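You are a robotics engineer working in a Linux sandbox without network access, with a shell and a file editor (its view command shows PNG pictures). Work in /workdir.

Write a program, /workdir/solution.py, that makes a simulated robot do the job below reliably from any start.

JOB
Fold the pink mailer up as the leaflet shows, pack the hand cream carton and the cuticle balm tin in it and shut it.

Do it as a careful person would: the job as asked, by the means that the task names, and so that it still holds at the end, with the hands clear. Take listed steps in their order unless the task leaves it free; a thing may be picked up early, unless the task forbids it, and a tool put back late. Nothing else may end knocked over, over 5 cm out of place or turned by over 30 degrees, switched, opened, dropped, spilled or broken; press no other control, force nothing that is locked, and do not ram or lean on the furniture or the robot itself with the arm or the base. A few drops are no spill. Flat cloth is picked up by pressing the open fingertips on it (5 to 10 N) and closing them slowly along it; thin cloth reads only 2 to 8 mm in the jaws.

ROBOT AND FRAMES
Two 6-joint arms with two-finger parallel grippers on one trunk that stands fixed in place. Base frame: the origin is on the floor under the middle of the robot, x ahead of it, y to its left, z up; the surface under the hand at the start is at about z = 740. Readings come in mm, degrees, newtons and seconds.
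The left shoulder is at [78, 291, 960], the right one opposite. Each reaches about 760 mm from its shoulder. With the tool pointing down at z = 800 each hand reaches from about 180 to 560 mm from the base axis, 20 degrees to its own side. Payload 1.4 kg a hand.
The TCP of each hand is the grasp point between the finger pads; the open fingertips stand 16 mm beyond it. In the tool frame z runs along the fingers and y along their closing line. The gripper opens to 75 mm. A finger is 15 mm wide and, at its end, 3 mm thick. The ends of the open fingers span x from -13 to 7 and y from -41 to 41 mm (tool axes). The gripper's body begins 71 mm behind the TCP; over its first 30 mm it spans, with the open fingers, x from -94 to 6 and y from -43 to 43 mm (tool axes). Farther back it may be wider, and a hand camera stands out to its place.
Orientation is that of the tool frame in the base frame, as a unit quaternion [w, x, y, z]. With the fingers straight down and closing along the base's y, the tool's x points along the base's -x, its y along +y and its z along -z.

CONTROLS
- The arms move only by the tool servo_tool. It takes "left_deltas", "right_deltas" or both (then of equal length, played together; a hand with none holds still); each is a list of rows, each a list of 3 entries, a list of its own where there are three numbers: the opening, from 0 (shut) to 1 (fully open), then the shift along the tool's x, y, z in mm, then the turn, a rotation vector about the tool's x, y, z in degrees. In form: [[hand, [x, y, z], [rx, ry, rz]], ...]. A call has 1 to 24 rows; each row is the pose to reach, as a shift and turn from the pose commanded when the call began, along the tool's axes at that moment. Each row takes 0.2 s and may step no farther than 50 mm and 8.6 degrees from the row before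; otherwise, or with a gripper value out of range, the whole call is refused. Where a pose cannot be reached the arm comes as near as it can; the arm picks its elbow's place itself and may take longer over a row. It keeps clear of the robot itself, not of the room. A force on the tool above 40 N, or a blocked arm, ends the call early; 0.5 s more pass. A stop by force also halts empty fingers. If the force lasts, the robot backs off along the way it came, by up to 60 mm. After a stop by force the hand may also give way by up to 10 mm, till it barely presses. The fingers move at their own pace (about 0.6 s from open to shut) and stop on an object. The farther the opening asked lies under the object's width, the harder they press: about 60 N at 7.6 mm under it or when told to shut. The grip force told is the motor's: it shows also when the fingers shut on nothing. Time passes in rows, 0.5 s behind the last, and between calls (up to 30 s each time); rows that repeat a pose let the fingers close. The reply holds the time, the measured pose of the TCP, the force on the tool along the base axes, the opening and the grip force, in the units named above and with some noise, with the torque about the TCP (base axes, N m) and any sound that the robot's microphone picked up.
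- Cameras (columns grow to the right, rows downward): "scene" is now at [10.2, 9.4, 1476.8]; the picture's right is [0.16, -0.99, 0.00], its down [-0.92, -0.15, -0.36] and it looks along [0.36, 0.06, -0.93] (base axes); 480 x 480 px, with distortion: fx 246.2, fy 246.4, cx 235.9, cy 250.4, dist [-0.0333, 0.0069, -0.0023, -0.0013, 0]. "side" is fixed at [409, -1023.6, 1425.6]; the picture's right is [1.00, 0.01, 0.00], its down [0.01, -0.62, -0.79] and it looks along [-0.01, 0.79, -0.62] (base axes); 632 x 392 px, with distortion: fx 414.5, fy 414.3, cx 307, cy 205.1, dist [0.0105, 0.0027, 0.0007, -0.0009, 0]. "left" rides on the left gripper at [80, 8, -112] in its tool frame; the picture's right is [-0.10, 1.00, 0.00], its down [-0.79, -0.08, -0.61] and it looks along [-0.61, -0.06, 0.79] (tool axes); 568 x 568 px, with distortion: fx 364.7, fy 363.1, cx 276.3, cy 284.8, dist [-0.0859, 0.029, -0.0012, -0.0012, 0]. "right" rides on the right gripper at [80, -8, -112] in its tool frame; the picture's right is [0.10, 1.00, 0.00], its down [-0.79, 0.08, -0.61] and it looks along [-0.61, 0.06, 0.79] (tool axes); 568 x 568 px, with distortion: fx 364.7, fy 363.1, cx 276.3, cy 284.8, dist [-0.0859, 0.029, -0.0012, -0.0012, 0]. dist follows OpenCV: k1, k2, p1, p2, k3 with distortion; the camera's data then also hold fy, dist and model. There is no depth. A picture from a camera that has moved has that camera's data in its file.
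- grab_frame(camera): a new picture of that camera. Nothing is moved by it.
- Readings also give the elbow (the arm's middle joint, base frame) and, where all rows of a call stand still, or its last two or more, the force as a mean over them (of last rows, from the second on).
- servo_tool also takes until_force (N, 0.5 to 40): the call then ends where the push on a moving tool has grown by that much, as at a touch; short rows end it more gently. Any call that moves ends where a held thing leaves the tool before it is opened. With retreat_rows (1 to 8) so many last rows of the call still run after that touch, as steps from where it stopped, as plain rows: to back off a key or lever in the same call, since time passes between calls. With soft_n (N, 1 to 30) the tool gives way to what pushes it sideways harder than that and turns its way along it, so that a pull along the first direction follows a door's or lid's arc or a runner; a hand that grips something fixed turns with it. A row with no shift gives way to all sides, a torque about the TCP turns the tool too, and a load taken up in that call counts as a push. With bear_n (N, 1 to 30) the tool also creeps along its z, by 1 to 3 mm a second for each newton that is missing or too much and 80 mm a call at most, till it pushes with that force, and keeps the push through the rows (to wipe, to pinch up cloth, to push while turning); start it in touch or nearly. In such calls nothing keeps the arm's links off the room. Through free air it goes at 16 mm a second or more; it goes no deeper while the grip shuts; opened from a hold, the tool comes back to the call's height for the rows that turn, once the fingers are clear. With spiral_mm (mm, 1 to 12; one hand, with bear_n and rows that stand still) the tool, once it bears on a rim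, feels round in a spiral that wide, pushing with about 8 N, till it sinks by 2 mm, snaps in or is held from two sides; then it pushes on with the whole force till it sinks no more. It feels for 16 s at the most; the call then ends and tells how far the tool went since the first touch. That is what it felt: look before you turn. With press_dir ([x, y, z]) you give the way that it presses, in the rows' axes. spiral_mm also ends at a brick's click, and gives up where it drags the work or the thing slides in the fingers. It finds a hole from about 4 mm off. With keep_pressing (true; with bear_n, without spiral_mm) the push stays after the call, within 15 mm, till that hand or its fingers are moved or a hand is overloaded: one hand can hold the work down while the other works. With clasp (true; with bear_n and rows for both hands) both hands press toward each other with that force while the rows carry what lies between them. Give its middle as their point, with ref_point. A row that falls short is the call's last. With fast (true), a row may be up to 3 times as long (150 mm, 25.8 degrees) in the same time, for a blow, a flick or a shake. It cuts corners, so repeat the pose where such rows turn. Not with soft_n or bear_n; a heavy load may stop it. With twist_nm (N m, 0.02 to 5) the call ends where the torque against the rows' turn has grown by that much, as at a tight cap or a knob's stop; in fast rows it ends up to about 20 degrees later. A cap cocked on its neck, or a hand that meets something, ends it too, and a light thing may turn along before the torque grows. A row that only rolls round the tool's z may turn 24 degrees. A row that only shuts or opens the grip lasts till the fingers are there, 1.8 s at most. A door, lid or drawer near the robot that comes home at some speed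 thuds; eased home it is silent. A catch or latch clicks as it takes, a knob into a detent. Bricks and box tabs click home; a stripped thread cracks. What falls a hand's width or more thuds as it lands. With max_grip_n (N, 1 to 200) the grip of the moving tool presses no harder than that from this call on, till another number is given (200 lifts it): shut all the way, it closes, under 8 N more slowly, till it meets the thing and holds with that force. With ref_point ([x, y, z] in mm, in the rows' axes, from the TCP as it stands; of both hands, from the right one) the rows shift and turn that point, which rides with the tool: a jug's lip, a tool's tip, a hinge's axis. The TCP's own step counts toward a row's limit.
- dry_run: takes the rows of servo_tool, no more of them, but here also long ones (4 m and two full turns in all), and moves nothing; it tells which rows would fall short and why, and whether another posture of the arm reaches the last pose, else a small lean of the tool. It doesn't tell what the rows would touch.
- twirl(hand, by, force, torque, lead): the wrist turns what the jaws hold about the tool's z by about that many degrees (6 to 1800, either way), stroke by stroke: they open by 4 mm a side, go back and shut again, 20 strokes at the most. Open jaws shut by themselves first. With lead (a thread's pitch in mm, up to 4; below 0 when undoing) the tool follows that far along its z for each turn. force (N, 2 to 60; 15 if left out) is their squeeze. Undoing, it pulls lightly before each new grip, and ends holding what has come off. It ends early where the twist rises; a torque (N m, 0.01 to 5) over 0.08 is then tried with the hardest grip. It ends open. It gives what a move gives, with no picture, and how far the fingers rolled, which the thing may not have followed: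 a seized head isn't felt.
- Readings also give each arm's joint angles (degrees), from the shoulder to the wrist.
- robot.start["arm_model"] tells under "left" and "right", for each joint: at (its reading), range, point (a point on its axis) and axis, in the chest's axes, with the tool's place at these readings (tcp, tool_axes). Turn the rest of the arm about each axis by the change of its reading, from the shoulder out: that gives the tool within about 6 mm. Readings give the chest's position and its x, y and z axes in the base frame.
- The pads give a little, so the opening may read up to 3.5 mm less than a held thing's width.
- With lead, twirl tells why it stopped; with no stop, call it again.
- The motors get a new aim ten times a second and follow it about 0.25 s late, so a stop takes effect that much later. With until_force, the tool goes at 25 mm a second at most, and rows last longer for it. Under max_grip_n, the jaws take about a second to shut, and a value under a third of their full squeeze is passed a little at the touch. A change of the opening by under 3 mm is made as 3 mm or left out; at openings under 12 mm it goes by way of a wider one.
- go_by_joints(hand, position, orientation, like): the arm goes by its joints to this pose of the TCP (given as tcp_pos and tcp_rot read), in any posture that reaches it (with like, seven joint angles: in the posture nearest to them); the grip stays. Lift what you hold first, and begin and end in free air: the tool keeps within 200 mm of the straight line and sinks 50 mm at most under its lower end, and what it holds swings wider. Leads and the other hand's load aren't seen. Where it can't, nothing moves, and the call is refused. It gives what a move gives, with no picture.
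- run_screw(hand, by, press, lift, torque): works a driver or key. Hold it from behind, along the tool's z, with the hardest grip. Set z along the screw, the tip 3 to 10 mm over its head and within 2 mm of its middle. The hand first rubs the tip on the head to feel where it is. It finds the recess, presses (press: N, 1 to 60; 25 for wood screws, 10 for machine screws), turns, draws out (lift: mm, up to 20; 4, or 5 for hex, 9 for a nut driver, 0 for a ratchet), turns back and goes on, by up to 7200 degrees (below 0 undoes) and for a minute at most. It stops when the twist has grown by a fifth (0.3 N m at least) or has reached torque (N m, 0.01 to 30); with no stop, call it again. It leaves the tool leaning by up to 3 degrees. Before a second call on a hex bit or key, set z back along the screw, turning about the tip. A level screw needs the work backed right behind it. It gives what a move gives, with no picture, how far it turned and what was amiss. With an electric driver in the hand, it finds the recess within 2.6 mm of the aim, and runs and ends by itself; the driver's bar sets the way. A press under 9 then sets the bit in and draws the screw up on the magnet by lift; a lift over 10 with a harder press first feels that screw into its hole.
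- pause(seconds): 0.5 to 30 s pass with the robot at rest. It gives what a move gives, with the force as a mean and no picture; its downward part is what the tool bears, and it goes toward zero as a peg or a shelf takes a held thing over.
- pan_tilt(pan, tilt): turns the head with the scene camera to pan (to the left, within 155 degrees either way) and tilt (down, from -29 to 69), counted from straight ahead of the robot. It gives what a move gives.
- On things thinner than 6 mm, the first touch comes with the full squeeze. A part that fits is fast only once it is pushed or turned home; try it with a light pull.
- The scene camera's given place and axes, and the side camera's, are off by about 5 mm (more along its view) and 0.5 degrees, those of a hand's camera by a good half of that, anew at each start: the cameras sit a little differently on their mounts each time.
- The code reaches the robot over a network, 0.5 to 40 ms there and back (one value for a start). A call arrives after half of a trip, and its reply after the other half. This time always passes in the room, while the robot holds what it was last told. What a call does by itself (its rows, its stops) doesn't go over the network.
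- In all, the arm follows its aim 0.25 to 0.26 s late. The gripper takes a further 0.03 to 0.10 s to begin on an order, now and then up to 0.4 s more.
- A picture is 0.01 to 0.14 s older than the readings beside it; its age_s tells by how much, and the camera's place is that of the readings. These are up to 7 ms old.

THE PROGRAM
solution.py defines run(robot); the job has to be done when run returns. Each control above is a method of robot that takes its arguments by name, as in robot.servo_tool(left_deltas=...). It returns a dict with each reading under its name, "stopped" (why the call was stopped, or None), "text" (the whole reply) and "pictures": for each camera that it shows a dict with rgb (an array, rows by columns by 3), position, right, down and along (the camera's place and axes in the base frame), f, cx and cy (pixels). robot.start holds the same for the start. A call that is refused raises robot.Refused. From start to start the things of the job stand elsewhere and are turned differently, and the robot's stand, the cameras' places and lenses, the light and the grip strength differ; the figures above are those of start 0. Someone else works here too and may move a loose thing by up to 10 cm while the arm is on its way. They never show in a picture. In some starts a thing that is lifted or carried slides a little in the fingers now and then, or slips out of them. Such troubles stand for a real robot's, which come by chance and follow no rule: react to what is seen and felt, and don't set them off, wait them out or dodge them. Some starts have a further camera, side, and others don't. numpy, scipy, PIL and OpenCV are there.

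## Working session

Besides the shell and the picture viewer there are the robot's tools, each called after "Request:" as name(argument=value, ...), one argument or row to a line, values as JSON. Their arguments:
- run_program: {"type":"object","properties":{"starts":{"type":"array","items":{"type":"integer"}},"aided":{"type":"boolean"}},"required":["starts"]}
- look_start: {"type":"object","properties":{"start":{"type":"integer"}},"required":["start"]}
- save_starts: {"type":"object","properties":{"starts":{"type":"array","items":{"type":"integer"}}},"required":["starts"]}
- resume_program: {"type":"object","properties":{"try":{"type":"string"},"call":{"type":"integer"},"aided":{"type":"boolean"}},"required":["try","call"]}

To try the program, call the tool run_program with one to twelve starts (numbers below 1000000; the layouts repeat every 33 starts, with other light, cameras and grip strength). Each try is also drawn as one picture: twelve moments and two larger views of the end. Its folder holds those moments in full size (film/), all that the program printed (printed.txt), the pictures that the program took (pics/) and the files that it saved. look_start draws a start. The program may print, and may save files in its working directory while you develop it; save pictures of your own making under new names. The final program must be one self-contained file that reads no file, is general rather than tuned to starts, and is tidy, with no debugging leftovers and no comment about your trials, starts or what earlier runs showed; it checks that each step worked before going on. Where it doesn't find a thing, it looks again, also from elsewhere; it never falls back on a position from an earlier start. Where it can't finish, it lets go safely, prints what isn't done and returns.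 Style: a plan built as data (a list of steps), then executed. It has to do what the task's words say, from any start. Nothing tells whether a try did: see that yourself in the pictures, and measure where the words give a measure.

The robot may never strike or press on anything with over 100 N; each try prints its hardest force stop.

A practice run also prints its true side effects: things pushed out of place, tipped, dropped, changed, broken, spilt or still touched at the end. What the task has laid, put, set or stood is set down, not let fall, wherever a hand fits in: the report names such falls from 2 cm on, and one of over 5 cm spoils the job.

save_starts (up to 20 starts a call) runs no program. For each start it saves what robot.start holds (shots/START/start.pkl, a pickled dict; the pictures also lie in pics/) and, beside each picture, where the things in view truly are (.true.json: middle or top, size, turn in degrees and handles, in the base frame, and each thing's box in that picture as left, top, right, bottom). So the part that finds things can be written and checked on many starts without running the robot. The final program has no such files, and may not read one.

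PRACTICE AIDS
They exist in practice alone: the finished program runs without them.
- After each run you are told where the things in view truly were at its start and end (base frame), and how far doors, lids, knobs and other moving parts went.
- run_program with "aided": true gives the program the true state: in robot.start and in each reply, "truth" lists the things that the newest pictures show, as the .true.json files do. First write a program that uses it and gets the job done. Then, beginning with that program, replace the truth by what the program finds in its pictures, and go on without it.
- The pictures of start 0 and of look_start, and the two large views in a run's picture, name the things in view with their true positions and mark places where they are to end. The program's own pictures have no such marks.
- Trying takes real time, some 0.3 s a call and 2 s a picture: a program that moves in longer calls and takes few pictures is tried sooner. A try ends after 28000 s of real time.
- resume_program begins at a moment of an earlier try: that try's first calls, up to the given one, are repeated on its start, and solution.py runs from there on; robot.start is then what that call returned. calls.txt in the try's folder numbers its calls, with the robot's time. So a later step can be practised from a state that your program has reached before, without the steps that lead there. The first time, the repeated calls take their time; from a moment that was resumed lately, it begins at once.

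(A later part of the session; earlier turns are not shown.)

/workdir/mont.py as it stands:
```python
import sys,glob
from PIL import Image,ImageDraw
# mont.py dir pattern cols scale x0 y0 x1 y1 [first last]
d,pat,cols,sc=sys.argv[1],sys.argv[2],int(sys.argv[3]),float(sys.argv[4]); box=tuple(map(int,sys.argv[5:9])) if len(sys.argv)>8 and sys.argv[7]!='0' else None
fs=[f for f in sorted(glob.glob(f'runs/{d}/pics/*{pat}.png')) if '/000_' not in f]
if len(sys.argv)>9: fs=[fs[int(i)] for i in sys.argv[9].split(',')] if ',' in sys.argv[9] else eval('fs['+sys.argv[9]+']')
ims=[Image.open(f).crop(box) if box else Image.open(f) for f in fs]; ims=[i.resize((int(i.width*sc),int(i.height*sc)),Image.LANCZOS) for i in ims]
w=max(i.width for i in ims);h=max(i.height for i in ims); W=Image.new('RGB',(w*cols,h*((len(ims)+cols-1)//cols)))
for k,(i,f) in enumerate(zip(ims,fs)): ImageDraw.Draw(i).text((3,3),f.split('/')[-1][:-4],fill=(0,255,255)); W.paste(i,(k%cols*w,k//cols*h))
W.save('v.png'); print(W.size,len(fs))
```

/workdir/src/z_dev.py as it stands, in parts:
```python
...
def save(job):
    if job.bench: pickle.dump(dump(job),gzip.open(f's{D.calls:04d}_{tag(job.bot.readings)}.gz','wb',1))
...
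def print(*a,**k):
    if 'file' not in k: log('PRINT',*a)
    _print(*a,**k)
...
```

Request:
run_program(
  starts=[47,48,49,51,52,53,54,55,56,57,58,59],
)

```text
start 47: the program ran to its end; ended at 1194 s after 651 calls; force stops 1, the hardest at 40 N; side effects: none; picture: runs/087_start47/film.png
truly, at the start (base frame, mm): pink mailer middle [354.0, -42.0, 741.0], turned 161.0 degrees; hand cream carton middle [287.0, 286.0, 750.0], turned -32.0 degrees; pink mailer inside top [353.0, -46.0, 743.0], turned 161.0 degrees; cuticle balm tin middle [523.0, -282.0, 749.0], turned -133.0 degrees; pink mailer right front ear middle [273.0, 76.0, 741.0], turned to -0.0 degrees (shut 90.0, open 0.0); pink mailer front wall middle [383.0, 41.0, 741.0], turned to 0.0 degrees (shut 90.0, open 0.0); pink mailer right outer wall middle [236.0, -2.0, 741.0], turned to -0.0 degrees (shut 90.0, open 0.0); pink mailer right wall top middle [203.0, 9.0, 741.0], turned to -0.0 degrees (shut 90.0, open 0.0); pink mailer right inner wall middle [171.0, 20.0, 741.0], turned to -0.0 degrees (shut 90.0, open 0.0); pink mailer left front ear middle [491.0, 3.0, 741.0], turned to -0.0 degrees (shut 90.0, open 0.0); pink mailer right back ear middle [218.0, -88.0, 741.0], turned to 0.0 degrees (shut 90.0, open 0.0); pink mailer tuck flap middle [272.0, -286.0, 741.0], turned to -0.0 degrees (shut 90.0, open 0.0); pink mailer back wall middle [326.0, -126.0, 741.0], turned to -0.0 degrees (shut 90.0, open 0.0); pink mailer left outer wall middle [473.0, -83.0, 741.0], turned to -0.0 degrees (shut 90.0, open 0.0); pink mailer left wall top middle [506.0, -94.0, 741.0], turned to 0.0 degrees (shut 90.0, open 0.0); pink mailer left back ear middle [436.0, -161.0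, 741.0], turned to 0.0 degrees (shut 90.0, open 0.0)
truly, at the end (base frame, mm): pink mailer middle [441.0, -7.0, 741.0], turned -92.0 degrees; hand cream carton middle [438.0, 28.0, 753.0], turned -3.0 degrees; pink mailer inside top [445.0, -7.0, 743.0], turned -92.0 degrees; cuticle balm tin middle [437.0, -33.0, 752.0], turned -136.0 degrees
truly, parts that move: pink mailer right front ear turns from 90 (shut) to 0 (open) degrees: -0 at the start, -5.4 to 147.9 on the way, 89.5 at the end; pink mailer front wall turns from 90 (shut) to 0 (open) degrees: 0 at the start, 0 to 138.6 on the way, 89.5 at the end; pink mailer right outer wall turns from 90 (shut) to 0 (open) degrees: -0 at the start, -0.2 to 90.5 on the way, 89.6 at the end; pink mailer right wall top turns from 90 (shut) to 0 (open) degrees: -0 at the start, -2.8 to 91.7 on the way, 90.3 at the end; pink mailer right inner wall turns from 90 (shut) to 0 (open) degrees: -0 at the start, -0.1 to 133.6 on the way, 89.1 at the end; pink mailer left front ear turns from 90 (shut) to 0 (open) degrees: -0 at the start, -5.4 to 149.4 on the way, 89.5 at the end; pink mailer right back ear turns from 90 (shut) to 0 (open) degrees: 0 at the start, -12.4 to 144.7 on the way, 89.5 at the end; pink mailer tuck flap turns from 90 (shut) to 0 (open) degrees: -0 at the start, -0 to 109.9 on the way, 88.1 at the end
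lift the right side: stopped in row 12 (right hand): the force on the tool passed its limit at 40 N (the readings are from after the stop); the commanded pose is now the measured one

start 48: the program ran to its end; ended at 322 s after 257 calls; force stops 0; side effects: none; picture: runs/087_start48/film.png
truly, at the start (base frame, mm): pink mailer middle [300.0, 59.0, 741.0], turned -54.0 degrees; hand cream carton middle [304.0, 309.0, 750.0], turned 70.0 degrees; pink mailer inside top [303.0, 61.0, 743.0], turned -54.0 degrees; cuticle balm tin middle [337.0, -224.0, 749.0], turned -44.0 degrees; pink mailer right front ear middle [298.0, -85.0, 741.0], turned to -0.0 degrees (shut 90.0, open 0.0); pink mailer left back ear middle [303.0, 203.0, 741.0], turned to 0.0 degrees (shut 90.0, open 0.0); pink mailer left lid wing middle [380.0, 247.0, 741.0], turned to 0.0 degrees (shut 90.0, open 0.0); pink mailer front wall middle [229.0, 7.0, 741.0], turned to 0.0 degrees (shut 90.0, open 0.0); pink mailer back wall middle [372.0, 111.0, 741.0], turned to -0.0 degrees (shut 90.0, open 0.0); pink mailer lid middle [441.0, 161.0, 741.0], turned to -0.0 degrees (shut 90.0, open 0.0); pink mailer right outer wall middle [374.0, -42.0, 741.0], turned to -0.0 degrees (shut 90.0, open 0.0); pink mailer right wall top middle [394.0, -70.0, 741.0], turned to 0.0 degrees (shut 90.0, open 0.0); pink mailer left outer wall middle [227.0, 160.0, 741.0], turned to -0.0 degrees (shut 90.0, open 0.0); pink mailer left wall top middle [206.0, 188.0, 741.0], turned to 0.0 degrees (shut 90.0, open 0.0); pink mailer right inner wall middle [414.0, -98.0, 741.0], turned to 0.0 degrees (shut 90.0, open 0.0); pink mailer tuck flap middle [508.0, 210.0, 741.0], turned to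 -0.0 degrees (shut 90.0, open 0.0)
truly, at the end (base frame, mm): pink mailer middle [310.0, -25.0, 742.0], turned -23.0 degrees; hand cream carton middle [378.0, 465.0, 750.0], turned 28.0 degrees; pink mailer inside top [312.0, -21.0, 743.0], turned -23.0 degrees; cuticle balm tin middle [390.0, -390.0, 749.0], turned -32.0 degrees; pink mailer tuck flap middle [409.0, 212.0, 742.0], turned to 0.2 degrees (shut 90.0, open 0.0); pink mailer left lid wing middle [280.0, 177.0, 742.0], turned to 0.1 degrees (shut 90.0, open 0.0); pink mailer right front ear middle [383.0, -149.0, 742.0], turned to 0.0 degrees (shut 90.0, open 0.0)
truly, parts that move: pink mailer right front ear turns from 90 (shut) to 0 (open) degrees: -0 at the start, -0 to -0 on the way, 0 at the end; pink mailer left back ear turns from 90 (shut) to 0 (open) degrees: 0 at the start, 0 to 0.1 on the way, 0.1 at the end; pink mailer left lid wing turns from 90 (shut) to 0 (open) degrees: 0 at the start, 0 to 0.1 on the way, 0.1 at the end; pink mailer front wall turns from 90 (shut) to 0 (open) degrees: 0 at the start, 0 to 0.2 on the way, 0.2 at the end; pink mailer back wall turns from 90 (shut) to 0 (open) degrees: -0 at the start, -0.2 to -0 on the way, -0.2 at the end; pink mailer lid turns from 90 (shut) to 0 (open) degrees: -0 at the start, -0 to 0.1 on the way, 0.1 at the end; pink mailer right outer wall turns from 90 (shut) to 0 (open) degrees: -0 at the start, -0 to 0.1 on the way, 0.1 at the end; pink mailer right wall top turns from 90 (shut) to 0 (open) degrees: 0 at the start, 0 to 0 on the way, -0 at the end
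lay the blank sideways: the mailer is not where it was seen
lay the blank sideways: the mailer is not where it was seen
lay the blank sideways: the mailer is not where it was seen
lay the blank sideways: the mailer is not where it was seen
lay the blank sideways: the mailer is not where it was seen
lay the blank sideways: the mailer is not where it was seen
lay the blank sideways: the mailer is not where it was seen
lay the blank sideways: the mailer is not where it was seen
lay the blank sideways: the mailer is not where it was seen
Stopped: could not lay the blank sideways. Not done: lay the blank sideways; lift the front wall; lift the tuck flap; raise the back wall; fold the front and the back wall up; turn the box to face the robot; lift the left side; lift the right side; fold the left ears in; fold the right ears in; set the walls upright; raise the left side; raise the right side; roll the left side in; roll the right side in; pack the hand cream carton; pack the cuticle balm tin; fold the left wing; fold the right wing; fold the tuck flap; bend the lid forwards; shut the lid.

start 49: the program ran to its end; ended at 1164 s after 650 calls; force stops 3, the hardest at 40 N; side effects: none; picture: runs/087_start49/film.png
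truly, at the start (base frame, mm): pink mailer middle [440.0, 135.0, 741.0], turned 160.0 degrees; hand cream carton middle [459.0, 330.0, 750.0], turned -135.0 degrees; pink mailer inside top [438.0, 131.0, 743.0], turned 160.0 degrees; cuticle balm tin middle [527.0, -355.0, 749.0], turned -3.0 degrees; pink mailer right front ear middle [361.0, 256.0, 741.0], turned to -0.0 degrees (shut 90.0, open 0.0); pink mailer right inner wall middle [257.0, 202.0, 741.0], turned to 0.0 degrees (shut 90.0, open 0.0); pink mailer tuck flap middle [351.0, -107.0, 741.0], turned to -0.0 degrees (shut 90.0, open 0.0); pink mailer right wall top middle [289.0, 190.0, 741.0], turned to 0.0 degrees (shut 90.0, open 0.0); pink mailer right outer wall middle [322.0, 178.0, 741.0], turned to -0.0 degrees (shut 90.0, open 0.0); pink mailer front wall middle [470.0, 217.0, 741.0], turned to 0.0 degrees (shut 90.0, open 0.0)
truly, at the end (base frame, mm): pink mailer middle [432.0, -2.0, 741.0], turned -87.0 degrees; hand cream carton middle [425.0, 34.0, 753.0], turned -177.0 degrees; pink mailer inside top [436.0, -2.0, 743.0], turned -87.0 degrees; cuticle balm tin middle [427.0, -28.0, 752.0], turned 6.0 degrees
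truly, parts that move: pink mailer right front ear turns from 90 (shut) to 0 (open) degrees: -0 at the start, -4.9 to 151.4 on the way, 89.5 at the end; pink mailer right inner wall turns from 90 (shut) to 0 (open) degrees: 0 at the start, 0 to 135.6 on the way, 86.5 at the end; pink mailer tuck flap turns from 90 (shut) to 0 (open) degrees: -0 at the start, -0 to 115.7 on the way, 88.1 at the end; pink mailer right wall top turns from 90 (shut) to 0 (open) degrees: 0 at the start, -2.5 to 94 on the way, 92.8 at the end; pink mailer right outer wall turns from 90 (shut) to 0 (open) degrees: -0 at the start, -0.1 to 90.5 on the way, 89.6 at the end; pink mailer front wall turns from 90 (shut) to 0 (open) degrees: 0 at the start, 0 to 138.3 on the way, 89.3 at the end; pink mailer left front ear turns from 90 (shut) to 0 (open) degrees: -0 at the start, -4.9 to 145.2 on the way, 89.5 at the end; pink mailer left outer wall turns from 90 (shut) to 0 (open) degrees: -0 at the start, -0.1 to 90.4 on the way, 89.6 at the end
lift the front wall: stopped in row 14 (left hand): the force on the tool passed its limit at 40 N (the readings are from after the stop); the commanded pose is now the measured one
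raise the back wall: stopped in row 9 (left hand): the force on the tool passed its limit at 40 N (the readings are from after the stop); the commanded pose is now the measured one
lift the right side: stopped in row 13 (right hand): the force on the tool passed its limit at 40 N (the readings are from after the stop); the commanded pose is now the measured one

start 51: the program ran to its end; ended at 1358 s after 756 calls; force stops 0; side effects: none; picture: runs/087_start51/film.png
truly, at the start (base frame, mm): pink mailer middle [431.0, 67.0, 741.0], turned -81.0 degrees; hand cream carton middle [528.0, 360.0, 750.0], turned -150.0 degrees; pink mailer inside top [435.0, 68.0, 743.0], turned -81.0 degrees; cuticle balm tin middle [314.0, -233.0, 749.0], turned -30.0 degrees; pink mailer right front ear middle [364.0, -60.0, 741.0], turned to -0.0 degrees (shut 90.0, open 0.0); pink mailer front wall middle [345.0, 53.0, 741.0], turned to 0.0 degrees (shut 90.0, open 0.0); pink mailer right outer wall middle [451.0, -56.0, 741.0], turned to -0.0 degrees (shut 90.0, open 0.0); pink mailer right wall top middle [456.0, -91.0, 741.0], turned to 0.0 degrees (shut 90.0, open 0.0); pink mailer right inner wall middle [462.0, -125.0, 741.0], turned to 0.0 degrees (shut 90.0, open 0.0); pink mailer left front ear middle [328.0, 167.0, 741.0], turned to -0.0 degrees (shut 90.0, open 0.0); pink mailer right back ear middle [535.0, -33.0, 741.0], turned to 0.0 degrees (shut 90.0, open 0.0); pink mailer left inner wall middle [401.0, 259.0, 741.0], turned to 0.0 degrees (shut 90.0, open 0.0); pink mailer back wall middle [518.0, 81.0, 741.0], turned to -0.0 degrees (shut 90.0, open 0.0); pink mailer left outer wall middle [412.0, 190.0, 741.0], turned to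 -0.0 degrees (shut 90.0, open 0.0); pink mailer left wall top middle [406.0, 225.0, 741.0], turned to 0.0 degrees (shut 90.0, open 0.0)
truly, at the end (base frame, mm): pink mailer middle [588.0, -44.0, 741.0], turned -111.0 degrees; hand cream carton middle [595.0, -9.0, 753.0], turned 159.0 degrees; pink mailer inside top [592.0, -46.0, 743.0], turned -111.0 degrees; cuticle balm tin middle [566.0, -66.0, 752.0], turned -111.0 degrees
truly, parts that move: pink mailer right front ear turns from 90 (shut) to 0 (open) degrees: -0 at the start, -5.7 to 147.2 on the way, 89.5 at the end; pink mailer front wall turns from 90 (shut) to 0 (open) degrees: 0 at the start, 0 to 138.8 on the way, 90.6 at the end; pink mailer right outer wall turns from 90 (shut) to 0 (open) degrees: -0 at the start, -0.2 to 90.5 on the way, 89.6 at the end; pink mailer right wall top turns from 90 (shut) to 0 (open) degrees: 0 at the start, -3.2 to 91.8 on the way, 90.5 at the end; pink mailer right inner wall turns from 90 (shut) to 0 (open) degrees: 0 at the start, -0.1 to 137.3 on the way, 88.8 at the end; pink mailer left front ear turns from 90 (shut) to 0 (open) degrees: -0 at the start, -5.7 to 143.8 on the way, 89.5 at the end; pink mailer right back ear turns from 90 (shut) to 0 (open) degrees: 0 at the start, -11.7 to 142.8 on the way, 89.5 at the end; pink mailer left inner wall turns from 90 (shut) to 0 (open) degrees: 0 at the start, -0.1 to 131 on the way, 87.1 at the end
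turn the box to face the robot: no hand can take the front wall along
turn the box to face the robot: no hand can take the front wall along
turn the box to face the robot: no hand can take the front wall along
turn the box to face the robot: no hand can take the front wall along
turn the box to face the robot: no hand can take the front wall along
Stopped: could not turn the box to face the robot. Not done: shut the lid.

start 52: the program ran to its end; ended at 1165 s after 638 calls; force stops 0; side effects: none; picture: runs/087_start52/film.png
truly, at the start (base frame, mm): pink mailer middle [480.0, -29.0, 741.0], turned 94.0 degrees; hand cream carton middle [275.0, 187.0, 750.0], turned -55.0 degrees; pink mailer inside top [476.0, -29.0, 743.0], turned 94.0 degrees; cuticle balm tin middle [420.0, -490.0, 749.0], turned 64.0 degrees; pink mailer right lid wing middle [298.0, 64.0, 741.0], turned to 0.0 degrees (shut 90.0, open 0.0); pink mailer lid middle [306.0, -41.0, 741.0], turned to -0.0 degrees (shut 90.0, open 0.0); pink mailer right back ear middle [386.0, 80.0, 741.0], turned to 0.0 degrees (shut 90.0, open 0.0); pink mailer tuck flap middle [224.0, -47.0, 741.0], turned to -0.0 degrees (shut 90.0, open 0.0); pink mailer back wall middle [392.0, -35.0, 741.0], turned to -0.0 degrees (shut 90.0, open 0.0); pink mailer right outer wall middle [472.0, 96.0, 741.0], turned to -0.0 degrees (shut 90.0, open 0.0); pink mailer right wall top middle [469.0, 131.0, 741.0], turned to 0.0 degrees (shut 90.0, open 0.0); pink mailer left lid wing middle [313.0, -146.0, 741.0], turned to 0.0 degrees (shut 90.0, open 0.0); pink mailer right inner wall middle [467.0, 165.0, 741.0], turned to 0.0 degrees (shut 90.0, open 0.0); pink mailer left back ear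 middle [402.0, -150.0, 741.0], turned to 0.0 degrees (shut 90.0, open 0.0); pink mailer right front ear middle [559.0, 92.0, 741.0], turned to -0.0 degrees (shut 90.0, open 0.0); pink mailer left outer wall middle [489.0, -154.0, 741.0], turned to -0.0 degrees (shut 90.0, open 0.0)
truly, at the end (base frame, mm): pink mailer middle [430.0, -4.0, 741.0], turned -90.0 degrees; hand cream carton middle [427.0, 29.0, 753.0], turned 0.0 degrees; pink mailer inside top [434.0, -4.0, 743.0], turned -90.0 degrees; cuticle balm tin middle [426.0, -31.0, 752.0], turned 92.0 degrees; leaflet middle [669.0, -517.0, 873.0], turned -98.0 degrees
truly, parts that move: pink mailer right lid wing turns from 90 (shut) to 0 (open) degrees: 0 at the start, 0 to 161.2 on the way, 95.7 at the end; pink mailer lid turns from 90 (shut) to 0 (open) degrees: -0 at the start, -5.5 to 91.5 on the way, 91.5 at the end; pink mailer right back ear turns from 90 (shut) to 0 (open) degrees: 0 at the start, -12.2 to 143.8 on the way, 89.5 at the end; pink mailer tuck flap turns from 90 (shut) to 0 (open) degrees: -0 at the start, -0 to 111.2 on the way, 88.1 at the end; pink mailer back wall turns from 90 (shut) to 0 (open) degrees: -0 at the start, -0.1 to 142 on the way, 90.9 at the end; pink mailer right outer wall turns from 90 (shut) to 0 (open) degrees: -0 at the start, -0.1 to 90.5 on the way, 89.6 at the end; pink mailer right wall top turns from 90 (shut) to 0 (open) degrees: 0 at the start, -3 to 93.4 on the way, 92.1 at the end; pink mailer left lid wing turns from 90 (shut) to 0 (open) degrees: 0 at the start, 0 to 162.6 on the way, 96.5 at the end

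start 53: the program ran to its end; ended at 1163 s after 638 calls; force stops 0; side effects: none; picture: runs/087_start53/film.png
truly, at the start (base frame, mm): pink mailer middle [461.0, -29.0, 741.0], turned -1.0 degrees; hand cream carton middle [511.0, 347.0, 750.0], turned -16.0 degrees; pink mailer inside top [461.0, -25.0, 743.0], turned -1.0 degrees; cuticle balm tin middle [450.0, -220.0, 749.0], turned -179.0 degrees; pink mailer left lid wing middle [357.0, 147.0, 741.0], turned to 0.0 degrees (shut 90.0, open 0.0); pink mailer left back ear middle [347.0, 59.0, 741.0], turned to 0.0 degrees (shut 90.0, open 0.0); pink mailer left wall top middle [301.0, -27.0, 741.0], turned to -0.0 degrees (shut 90.0, open 0.0); pink mailer left outer wall middle [336.0, -27.0, 741.0], turned to -0.0 degrees (shut 90.0, open 0.0); pink mailer left inner wall middle [267.0, -27.0, 741.0], turned to -0.0 degrees (shut 90.0, open 0.0); pink mailer lid middle [462.0, 146.0, 741.0], turned to -0.0 degrees (shut 90.0, open 0.0); pink mailer back wall middle [462.0, 60.0, 741.0], turned to -0.0 degrees (shut 90.0, open 0.0); pink mailer tuck flap middle [463.0, 229.0, 741.0], turned to -0.0 degrees (shut 90.0, open 0.0); pink mailer left front ear middle [345.0, -114.0, 741.0], turned to -0.0 degrees (shut 90.0, open 0.0); pink mailer right lid wing middle [568.0, 145.0, 741.0], turned to 0.0 degrees (shut 90.0, open 0.0); pink mailer right back ear middle [576.0, 57.0, 741.0], turned to 0.0 degrees (shut 90.0, open 0.0); pink mailer front wall middle [460.0, -116.0, 741.0], turned to 0.0 degrees (shut 90.0, open 0.0)
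truly, at the end (base frame, mm): pink mailer middle [441.0, -1.0, 741.0], turned -87.0 degrees; hand cream carton middle [440.0, 34.0, 753.0], turned 2.0 degrees; pink mailer inside top [445.0, -1.0, 743.0], turned -87.0 degrees; cuticle balm tin middle [440.0, -29.0, 752.0], turned 172.0 degrees
truly, parts that move: pink mailer left lid wing turns from 90 (shut) to 0 (open) degrees: 0 at the start, 0 to 158.9 on the way, 92.6 at the end; pink mailer left back ear turns from 90 (shut) to 0 (open) degrees: 0 at the start, -13.1 to 144.5 on the way, 89.5 at the end; pink mailer left wall top turns from 90 (shut) to 0 (open) degrees: -0 at the start, -3.1 to 91.9 on the way, 90 at the end; pink mailer left outer wall turns from 90 (shut) to 0 (open) degrees: -0 at the start, -0.2 to 90.4 on the way, 89.6 at the end; pink mailer left inner wall turns from 90 (shut) to 0 (open) degrees: -0 at the start, -0.1 to 129.1 on the way, 89.3 at the end; pink mailer lid turns from 90 (shut) to 0 (open) degrees: -0 at the start, -5.6 to 91.5 on the way, 91.5 at the end; pink mailer back wall turns from 90 (shut) to 0 (open) degrees: -0 at the start, -0.7 to 142.4 on the way, 90.9 at the end; pink mailer tuck flap turns from 90 (shut) to 0 (open) degrees: -0 at the start, -0 to 121.9 on the way, 88.1 at the end

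start 54: the program ran to its end; ended at 1250 s after 688 calls; force stops 0; side effects: none; picture: runs/087_start54/film.png
truly, at the start (base frame, mm): pink mailer middle [382.0, -12.0, 741.0], turned 147.0 degrees; hand cream carton middle [284.0, 219.0, 750.0], turned -78.0 degrees; pink mailer inside top [380.0, -16.0, 743.0], turned 147.0 degrees; cuticle balm tin middle [446.0, -342.0, 749.0], turned -37.0 degrees; pink mailer right outer wall middle [277.0, 56.0, 741.0], turned to -0.0 degrees (shut 90.0, open 0.0); pink mailer right wall top middle [247.0, 75.0, 741.0], turned to 0.0 degrees (shut 90.0, open 0.0); pink mailer right inner wall middle [219.0, 93.0, 741.0], turned to 0.0 degrees (shut 90.0, open 0.0); pink mailer right back ear middle [238.0, -23.0, 741.0], turned to 0.0 degrees (shut 90.0, open 0.0); pink mailer right front ear middle [332.0, 123.0, 741.0], turned to -0.0 degrees (shut 90.0, open 0.0); pink mailer back wall middle [334.0, -86.0, 741.0], turned to -0.0 degrees (shut 90.0, open 0.0); pink mailer front wall middle [429.0, 62.0, 741.0], turned to 0.0 degrees (shut 90.0, open 0.0); pink mailer right lid wing middle [198.0, -102.0, 741.0], turned to 0.0 degrees (shut 90.0, open 0.0); pink mailer lid middle [287.0, -159.0, 741.0], turned to -0.0 degrees (shut 90.0, open 0.0); pink mailer left outer wall middle [487.0, -80.0, 741.0], turned to -0.0 degrees (shut 90.0, open 0.0); pink mailer left back ear middle [431.0, -147.0, 741.0], turned to 0.0 degrees (shut 90.0, open 0.0); pink mailer left front ear middle [525.0, -2.0, 741.0], turned to -0.0 degrees (shut 90.0, open 0.0)
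truly, at the end (base frame, mm): pink mailer middle [425.0, 5.0, 741.0], turned -89.0 degrees; hand cream carton middle [421.0, 36.0, 753.0], turned 1.0 degrees; pink mailer inside top [429.0, 5.0, 743.0], turned -89.0 degrees; cuticle balm tin middle [420.0, -22.0, 752.0], turned -31.0 degrees
truly, parts that move: pink mailer right outer wall turns from 90 (shut) to 0 (open) degrees: -0 at the start, -0.2 to 90.5 on the way, 89.6 at the end; pink mailer right wall top turns from 90 (shut) to 0 (open) degrees: 0 at the start, -3 to 94.8 on the way, 93.4 at the end; pink mailer right inner wall turns from 90 (shut) to 0 (open) degrees: 0 at the start, -0.1 to 133.3 on the way, 86 at the end; pink mailer right back ear turns from 90 (shut) to 0 (open) degrees: 0 at the start, -10.3 to 145.3 on the way, 89.5 at the end; pink mailer right front ear turns from 90 (shut) to 0 (open) degrees: -0 at the start, -7.6 to 147.9 on the way, 89.5 at the end; pink mailer back wall turns from 90 (shut) to 0 (open) degrees: -0 at the start, -0.1 to 141.1 on the way, 90.9 at the end; pink mailer front wall turns from 90 (shut) to 0 (open) degrees: 0 at the start, -0.3 to 140.1 on the way, 89.5 at the end; pink mailer right lid wing turns from 90 (shut) to 0 (open) degrees: 0 at the start, 0 to 162.5 on the way, 96.5 at the end

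start 55: the program ran to its end; ended at 1214 s after 659 calls; force stops 0; side effects: none; picture: runs/087_start55/film.png
truly, at the start (base frame, mm): pink mailer middle [444.0, -22.0, 741.0], turned -15.0 degrees; hand cream carton middle [498.0, 393.0, 750.0], turned -177.0 degrees; pink mailer inside top [445.0, -18.0, 743.0], turned -15.0 degrees; cuticle balm tin middle [461.0, -268.0, 749.0], turned -176.0 degrees; pink mailer left lid wing middle [387.0, 174.0, 741.0], turned to 0.0 degrees (shut 90.0, open 0.0); pink mailer tuck flap middle [509.0, 227.0, 741.0], turned to -0.0 degrees (shut 90.0, open 0.0); pink mailer front wall middle [422.0, -107.0, 741.0], turned to 0.0 degrees (shut 90.0, open 0.0); pink mailer left front ear middle [311.0, -77.0, 741.0], turned to -0.0 degrees (shut 90.0, open 0.0); leaflet middle [684.0, -353.0, 873.0], turned -76.0 degrees
truly, at the end (base frame, mm): pink mailer middle [446.0, 2.0, 741.0], turned -89.0 degrees; hand cream carton middle [440.0, 38.0, 753.0], turned -179.0 degrees; pink mailer inside top [450.0, 2.0, 743.0], turned -89.0 degrees; cuticle balm tin middle [442.0, -26.0, 752.0], turned 179.0 degrees
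truly, parts that move: pink mailer left lid wing turns from 90 (shut) to 0 (open) degrees: 0 at the start, 0 to 158.5 on the way, 94 at the end; pink mailer tuck flap turns from 90 (shut) to 0 (open) degrees: -0 at the start, -0 to 109.9 on the way, 88.1 at the end; pink mailer front wall turns from 90 (shut) to 0 (open) degrees: 0 at the start, 0 to 138.7 on the way, 89.4 at the end; pink mailer left front ear turns from 90 (shut) to 0 (open) degrees: -0 at the start, -5.6 to 146.4 on the way, 89.5 at the end; pink mailer lid turns from 90 (shut) to 0 (open) degrees: -0 at the start, -5.3 to 91.5 on the way, 91.5 at the end; pink mailer left back ear turns from 90 (shut) to 0 (open) degrees: 0 at the start, -11.4 to 146.5 on the way, 89.5 at the end; pink mailer back wall turns from 90 (shut) to 0 (open) degrees: -0 at the start, -0.1 to 141.6 on the way, 90.9 at the end; pink mailer right lid wing turns from 90 (shut) to 0 (open) degrees: 0 at the start, 0 to 159.1 on the way, 94.2 at the end
pack the hand cream carton: the grip missed the hand cream carton
pack the hand cream carton: the hand cream carton lies elsewhere than it was seen

start 56: the program ran to its end; ended at 1227 s after 664 calls; force stops 0; side effects: none; picture: runs/087_start56/film.png
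truly, at the start (base frame, mm): pink mailer middle [457.0, 111.0, 741.0], turned -88.0 degrees; hand cream carton middle [570.0, 376.0, 750.0], turned 78.0 degrees; pink mailer inside top [461.0, 111.0, 743.0], turned -88.0 degrees; cuticle balm tin middle [531.0, -274.0, 749.0], turned 144.0 degrees; pink mailer right front ear middle [375.0, -7.0, 741.0], turned to -0.0 degrees (shut 90.0, open 0.0); pink mailer right inner wall middle [465.0, -83.0, 741.0], turned to 0.0 degrees (shut 90.0, open 0.0); pink mailer right wall top middle [463.0, -49.0, 741.0], turned to 0.0 degrees (shut 90.0, open 0.0); pink mailer right outer wall middle [462.0, -14.0, 741.0], turned to -0.0 degrees (shut 90.0, open 0.0); pink mailer front wall middle [369.0, 108.0, 741.0], turned to 0.0 degrees (shut 90.0, open 0.0); pink mailer right back ear middle [548.0, 0.0, 741.0], turned to 0.0 degrees (shut 90.0, open 0.0); pink mailer back wall middle [545.0, 114.0, 741.0], turned to -0.0 degrees (shut 90.0, open 0.0); pink mailer left front ear middle [366.0, 222.0, 741.0], turned to -0.0 degrees (shut 90.0, open 0.0); pink mailer left inner wall middle [449.0, 305.0, 741.0], turned to 0.0 degrees (shut 90.0, open 0.0); pink mailer left wall top middle [451.0, 271.0, 741.0], turned to 0.0 degrees (shut 90.0, open 0.0); pink mailer right lid wing middle [636.0, 13.0, 741.0], turned to 0.0 degrees (shut 90.0, open 0.0); pink mailer left outer wall middle [452.0, 236.0, 741.0], turned to -0.0 degrees (shut 90.0, open 0.0)
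truly, at the end (base frame, mm): pink mailer middle [429.0, -15.0, 741.0], turned -90.0 degrees; hand cream carton middle [429.0, 21.0, 753.0], turned 0.0 degrees; pink mailer inside top [433.0, -15.0, 743.0], turned -90.0 degrees; cuticle balm tin middle [423.0, -40.0, 752.0], turned 140.0 degrees
truly, parts that move: pink mailer right front ear turns from 90 (shut) to 0 (open) degrees: -0 at the start, -6.7 to 149.6 on the way, 89.5 at the end; pink mailer right inner wall turns from 90 (shut) to 0 (open) degrees: 0 at the start, 0 to 136.1 on the way, 88.7 at the end; pink mailer right wall top turns from 90 (shut) to 0 (open) degrees: 0 at the start, -3 to 92.1 on the way, 90.7 at the end; pink mailer right outer wall turns from 90 (shut) to 0 (open) degrees: -0 at the start, -0.2 to 90.5 on the way, 89.6 at the end; pink mailer front wall turns from 90 (shut) to 0 (open) degrees: 0 at the start, 0 to 139.4 on the way, 89.5 at the end; pink mailer right back ear turns from 90 (shut) to 0 (open) degrees: 0 at the start, -11.9 to 144.1 on the way, 89.5 at the end; pink mailer back wall turns from 90 (shut) to 0 (open) degrees: -0 at the start, -0.1 to 141.8 on the way, 90.9 at the end; pink mailer left front ear turns from 90 (shut) to 0 (open) degrees: -0 at the start, -6.7 to 145.6 on the way, 89.5 at the end
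put the hand cream carton aside: the grip missed the hand cream carton
put the hand cream carton aside: the hand cream carton lies elsewhere than it was seen

start 57: the program ran to its end; ended at 1349 s after 758 calls; force stops 1, the hardest at 40 N; side effects: none; picture: runs/087_start57/film.png
truly, at the start (base frame, mm): pink mailer middle [428.0, 148.0, 741.0], turned -84.0 degrees; hand cream carton middle [557.0, 391.0, 750.0], turned 178.0 degrees; pink mailer inside top [432.0, 148.0, 743.0], turned -84.0 degrees; cuticle balm tin middle [505.0, -129.0, 749.0], turned -18.0 degrees; pink mailer left inner wall middle [406.0, 341.0, 741.0], turned to 0.0 degrees (shut 90.0, open 0.0); pink mailer left wall top middle [410.0, 307.0, 741.0], turned to 0.0 degrees (shut 90.0, open 0.0); pink mailer left front ear middle [329.0, 252.0, 741.0], turned to -0.0 degrees (shut 90.0, open 0.0); pink mailer left outer wall middle [414.0, 272.0, 741.0], turned to -0.0 degrees (shut 90.0, open 0.0); pink mailer right inner wall middle [450.0, -45.0, 741.0], turned to 0.0 degrees (shut 90.0, open 0.0)
truly, at the end (base frame, mm): pink mailer middle [444.0, 1.0, 741.0], turned -91.0 degrees; hand cream carton middle [443.0, 35.0, 753.0], turned 179.0 degrees; pink mailer inside top [448.0, 1.0, 743.0], turned -91.0 degrees; cuticle balm tin middle [439.0, -24.0, 752.0], turned -40.0 degrees
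truly, parts that move: pink mailer left inner wall turns from 90 (shut) to 0 (open) degrees: 0 at the start, 0 to 127.9 on the way, 91.5 at the end; pink mailer left wall top turns from 90 (shut) to 0 (open) degrees: 0 at the start, -3 to 90.1 on the way, 87.9 at the end; pink mailer left front ear turns from 90 (shut) to 0 (open) degrees: -0 at the start, -6.6 to 144.9 on the way, 89.5 at the end; pink mailer left outer wall turns from 90 (shut) to 0 (open) degrees: -0 at the start, -0.2 to 90.4 on the way, 89.6 at the end; pink mailer right inner wall turns from 90 (shut) to 0 (open) degrees: 0 at the start, 0 to 136.1 on the way, 86.7 at the end; pink mailer left back ear turns from 90 (shut) to 0 (open) degrees: 0 at the start, -10.9 to 144 on the way, 89.5 at the end; pink mailer back wall turns from 90 (shut) to 0 (open) degrees: -0 at the start, -0.1 to 141.4 on the way, 90.9 at the end; pink mailer left lid wing turns from 90 (shut) to 0 (open) degrees: 0 at the start, 0 to 158.4 on the way, 91.6 at the end
put the hand cream carton aside: the grip missed the hand cream carton
put the hand cream carton aside: the hand cream carton lies elsewhere than it was seen
lay the blank sideways: stopped in row 24 (right hand): the force on the tool passed its limit at 40 N (the readings are from after the stop); the commanded pose is now the measured one

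start 58: the program ran to its end; ended at 1173 s after 627 calls; force stops 0; side effects: none; picture: runs/087_start58/film.png
truly, at the start (base frame, mm): pink mailer middle [443.0, 91.0, 741.0], turned -116.0 degrees; hand cream carton middle [478.0, 398.0, 750.0], turned -25.0 degrees; pink mailer inside top [446.0, 89.0, 743.0], turned -116.0 degrees; cuticle balm tin middle [442.0, -282.0, 749.0], turned -103.0 degrees; pink mailer right inner wall middle [358.0, -84.0, 741.0], turned to 0.0 degrees (shut 90.0, open 0.0); pink mailer right wall top middle [373.0, -53.0, 741.0], turned to 0.0 degrees (shut 90.0, open 0.0); pink mailer right outer wall middle [388.0, -21.0, 741.0], turned to -0.0 degrees (shut 90.0, open 0.0); pink mailer right front ear middle [314.0, 26.0, 741.0], turned to -0.0 degrees (shut 90.0, open 0.0); pink mailer right back ear middle [470.0, -50.0, 741.0], turned to 0.0 degrees (shut 90.0, open 0.0); pink mailer right lid wing middle [554.0, -80.0, 741.0], turned to 0.0 degrees (shut 90.0, open 0.0); pink mailer front wall middle [364.0, 129.0, 741.0], turned to 0.0 degrees (shut 90.0, open 0.0); pink mailer back wall middle [522.0, 52.0, 741.0], turned to -0.0 degrees (shut 90.0, open 0.0); pink mailer lid middle [600.0, 15.0, 741.0], turned to -0.0 degrees (shut 90.0, open 0.0); pink mailer left front ear middle [415.0, 232.0, 741.0], turned to -0.0 degrees (shut 90.0, open 0.0); pink mailer left outer wall middle [497.0, 203.0, 741.0], turned to -0.0 degrees (shut 90.0, open 0.0); pink mailer left back ear middle [571.0, 156.0, 741.0], turned to 0.0 degrees (shut 90.0, open 0.0)
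truly, at the end (base frame, mm): pink mailer middle [424.0, 8.0, 741.0], turned -88.0 degrees; hand cream carton middle [421.0, 41.0, 753.0], turned 2.0 degrees; pink mailer inside top [428.0, 8.0, 743.0], turned -88.0 degrees; cuticle balm tin middle [425.0, -18.0, 752.0], turned -101.0 degrees
truly, parts that move: pink mailer right inner wall turns from 90 (shut) to 0 (open) degrees: 0 at the start, 0 to 138.4 on the way, 85.9 at the end; pink mailer right wall top turns from 90 (shut) to 0 (open) degrees: 0 at the start, -3.1 to 95 on the way, 93.4 at the end; pink mailer right outer wall turns from 90 (shut) to 0 (open) degrees: -0 at the start, -0.1 to 90.5 on the way, 89.6 at the end; pink mailer right front ear turns from 90 (shut) to 0 (open) degrees: -0 at the start, -6.6 to 147.2 on the way, 89.5 at the end; pink mailer right back ear turns from 90 (shut) to 0 (open) degrees: 0 at the start, -10.5 to 146.1 on the way, 89.5 at the end; pink mailer right lid wing turns from 90 (shut) to 0 (open) degrees: 0 at the start, 0 to 161 on the way, 95.6 at the end; pink mailer front wall turns from 90 (shut) to 0 (open) degrees: 0 at the start, 0 to 139.3 on the way, 89.3 at the end; pink mailer back wall turns from 90 (shut) to 0 (open) degrees: -0 at the start, -0.1 to 141.2 on the way, 90.9 at the end

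start 59: the program ran to its end; ended at 1161 s after 629 calls; force stops 0; side effects: none; picture: runs/087_start59/film.png
truly, at the start (base frame, mm): pink mailer middle [451.0, 128.0, 741.0], turned -108.0 degrees; hand cream carton middle [432.0, 459.0, 750.0], turned 73.0 degrees; pink mailer inside top [454.0, 127.0, 743.0], turned -108.0 degrees; cuticle balm tin middle [405.0, -201.0, 749.0], turned -147.0 degrees; pink mailer left front ear middle [405.0, 265.0, 741.0], turned to -0.0 degrees (shut 90.0, open 0.0); pink mailer front wall middle [367.0, 156.0, 741.0], turned to 0.0 degrees (shut 90.0, open 0.0); pink mailer right inner wall middle [390.0, -56.0, 741.0], turned to 0.0 degrees (shut 90.0, open 0.0); pink mailer right front ear middle [332.0, 46.0, 741.0], turned to -0.0 degrees (shut 90.0, open 0.0); pink mailer right wall top middle [400.0, -23.0, 741.0], turned to 0.0 degrees (shut 90.0, open 0.0); pink mailer right outer wall middle [411.0, 10.0, 741.0], turned to -0.0 degrees (shut 90.0, open 0.0); pink mailer left outer wall middle [490.0, 247.0, 741.0], turned to -0.0 degrees (shut 90.0, open 0.0); pink mailer left wall top middle [501.0, 280.0, 741.0], turned to 0.0 degrees (shut 90.0, open 0.0); pink mailer left inner wall middle [512.0, 313.0, 741.0], turned to 0.0 degrees (shut 90.0, open 0.0); pink mailer right back ear middle [497.0, -8.0, 741.0], turned to 0.0 degrees (shut 90.0, open 0.0); pink mailer left back ear middle [569.0, 210.0, 741.0], turned to 0.0 degrees (shut 90.0, open 0.0); pink mailer back wall middle [534.0, 101.0, 741.0], turned to -0.0 degrees (shut 90.0, open 0.0)
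truly, at the end (base frame, mm): pink mailer middle [434.0, 13.0, 741.0], turned -88.0 degrees; hand cream carton middle [430.0, 48.0, 753.0], turned 3.0 degrees; pink mailer inside top [438.0, 13.0, 743.0], turned -88.0 degrees; cuticle balm tin middle [432.0, -14.0, 752.0], turned -163.0 degrees
truly, parts that move: pink mailer left front ear turns from 90 (shut) to 0 (open) degrees: -0 at the start, -5.2 to 149.8 on the way, 89.5 at the end; pink mailer front wall turns from 90 (shut) to 0 (open) degrees: 0 at the start, 0 to 138.5 on the way, 89.4 at the end; pink mailer right inner wall turns from 90 (shut) to 0 (open) degrees: 0 at the start, 0 to 135.3 on the way, 86.7 at the end; pink mailer right front ear turns from 90 (shut) to 0 (open) degrees: -0 at the start, -5.2 to 147.9 on the way, 89.5 at the end; pink mailer right wall top turns from 90 (shut) to 0 (open) degrees: 0 at the start, -2.8 to 94.9 on the way, 92.6 at the end; pink mailer right outer wall turns from 90 (shut) to 0 (open) degrees: -0 at the start, -0.2 to 90.5 on the way, 89.6 at the end; pink mailer left outer wall turns from 90 (shut) to 0 (open) degrees: -0 at the start, -0.2 to 90.4 on the way, 89.6 at the end; pink mailer left wall top turns from 90 (shut) to 0 (open) degrees: 0 at the start, -3.3 to 90.9 on the way, 88.4 at the end
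```

```bash
cd /workdir; python3 mont.py 087_start51 scene 4 1.6 150 110 350 290 -14:-6; python3 - <<'E'
from PIL import Image
import glob
a=Image.open('/workdir/v.png')
fs=sorted(glob.glob('/workdir/runs/087_start48/pics/*.png'))[-8:-4]; print(fs)
W=Image.new('RGB',(1280,a.height+320)); W.paste(a,(0,0))
for k,f in enumerate(fs): W.paste(Image.open(f).resize((320,320)),(320*k,a.height))
W.save('/workdir/v.png')
E
```

```text
(1280, 576) 8
['/workdir/runs/087_start48/pics/260_right.png', '/workdir/runs/087_start48/pics/269_left.png', '/workdir/runs/087_start48/pics/270_right.png', '/workdir/runs/087_start48/pics/271_scene.png']
```

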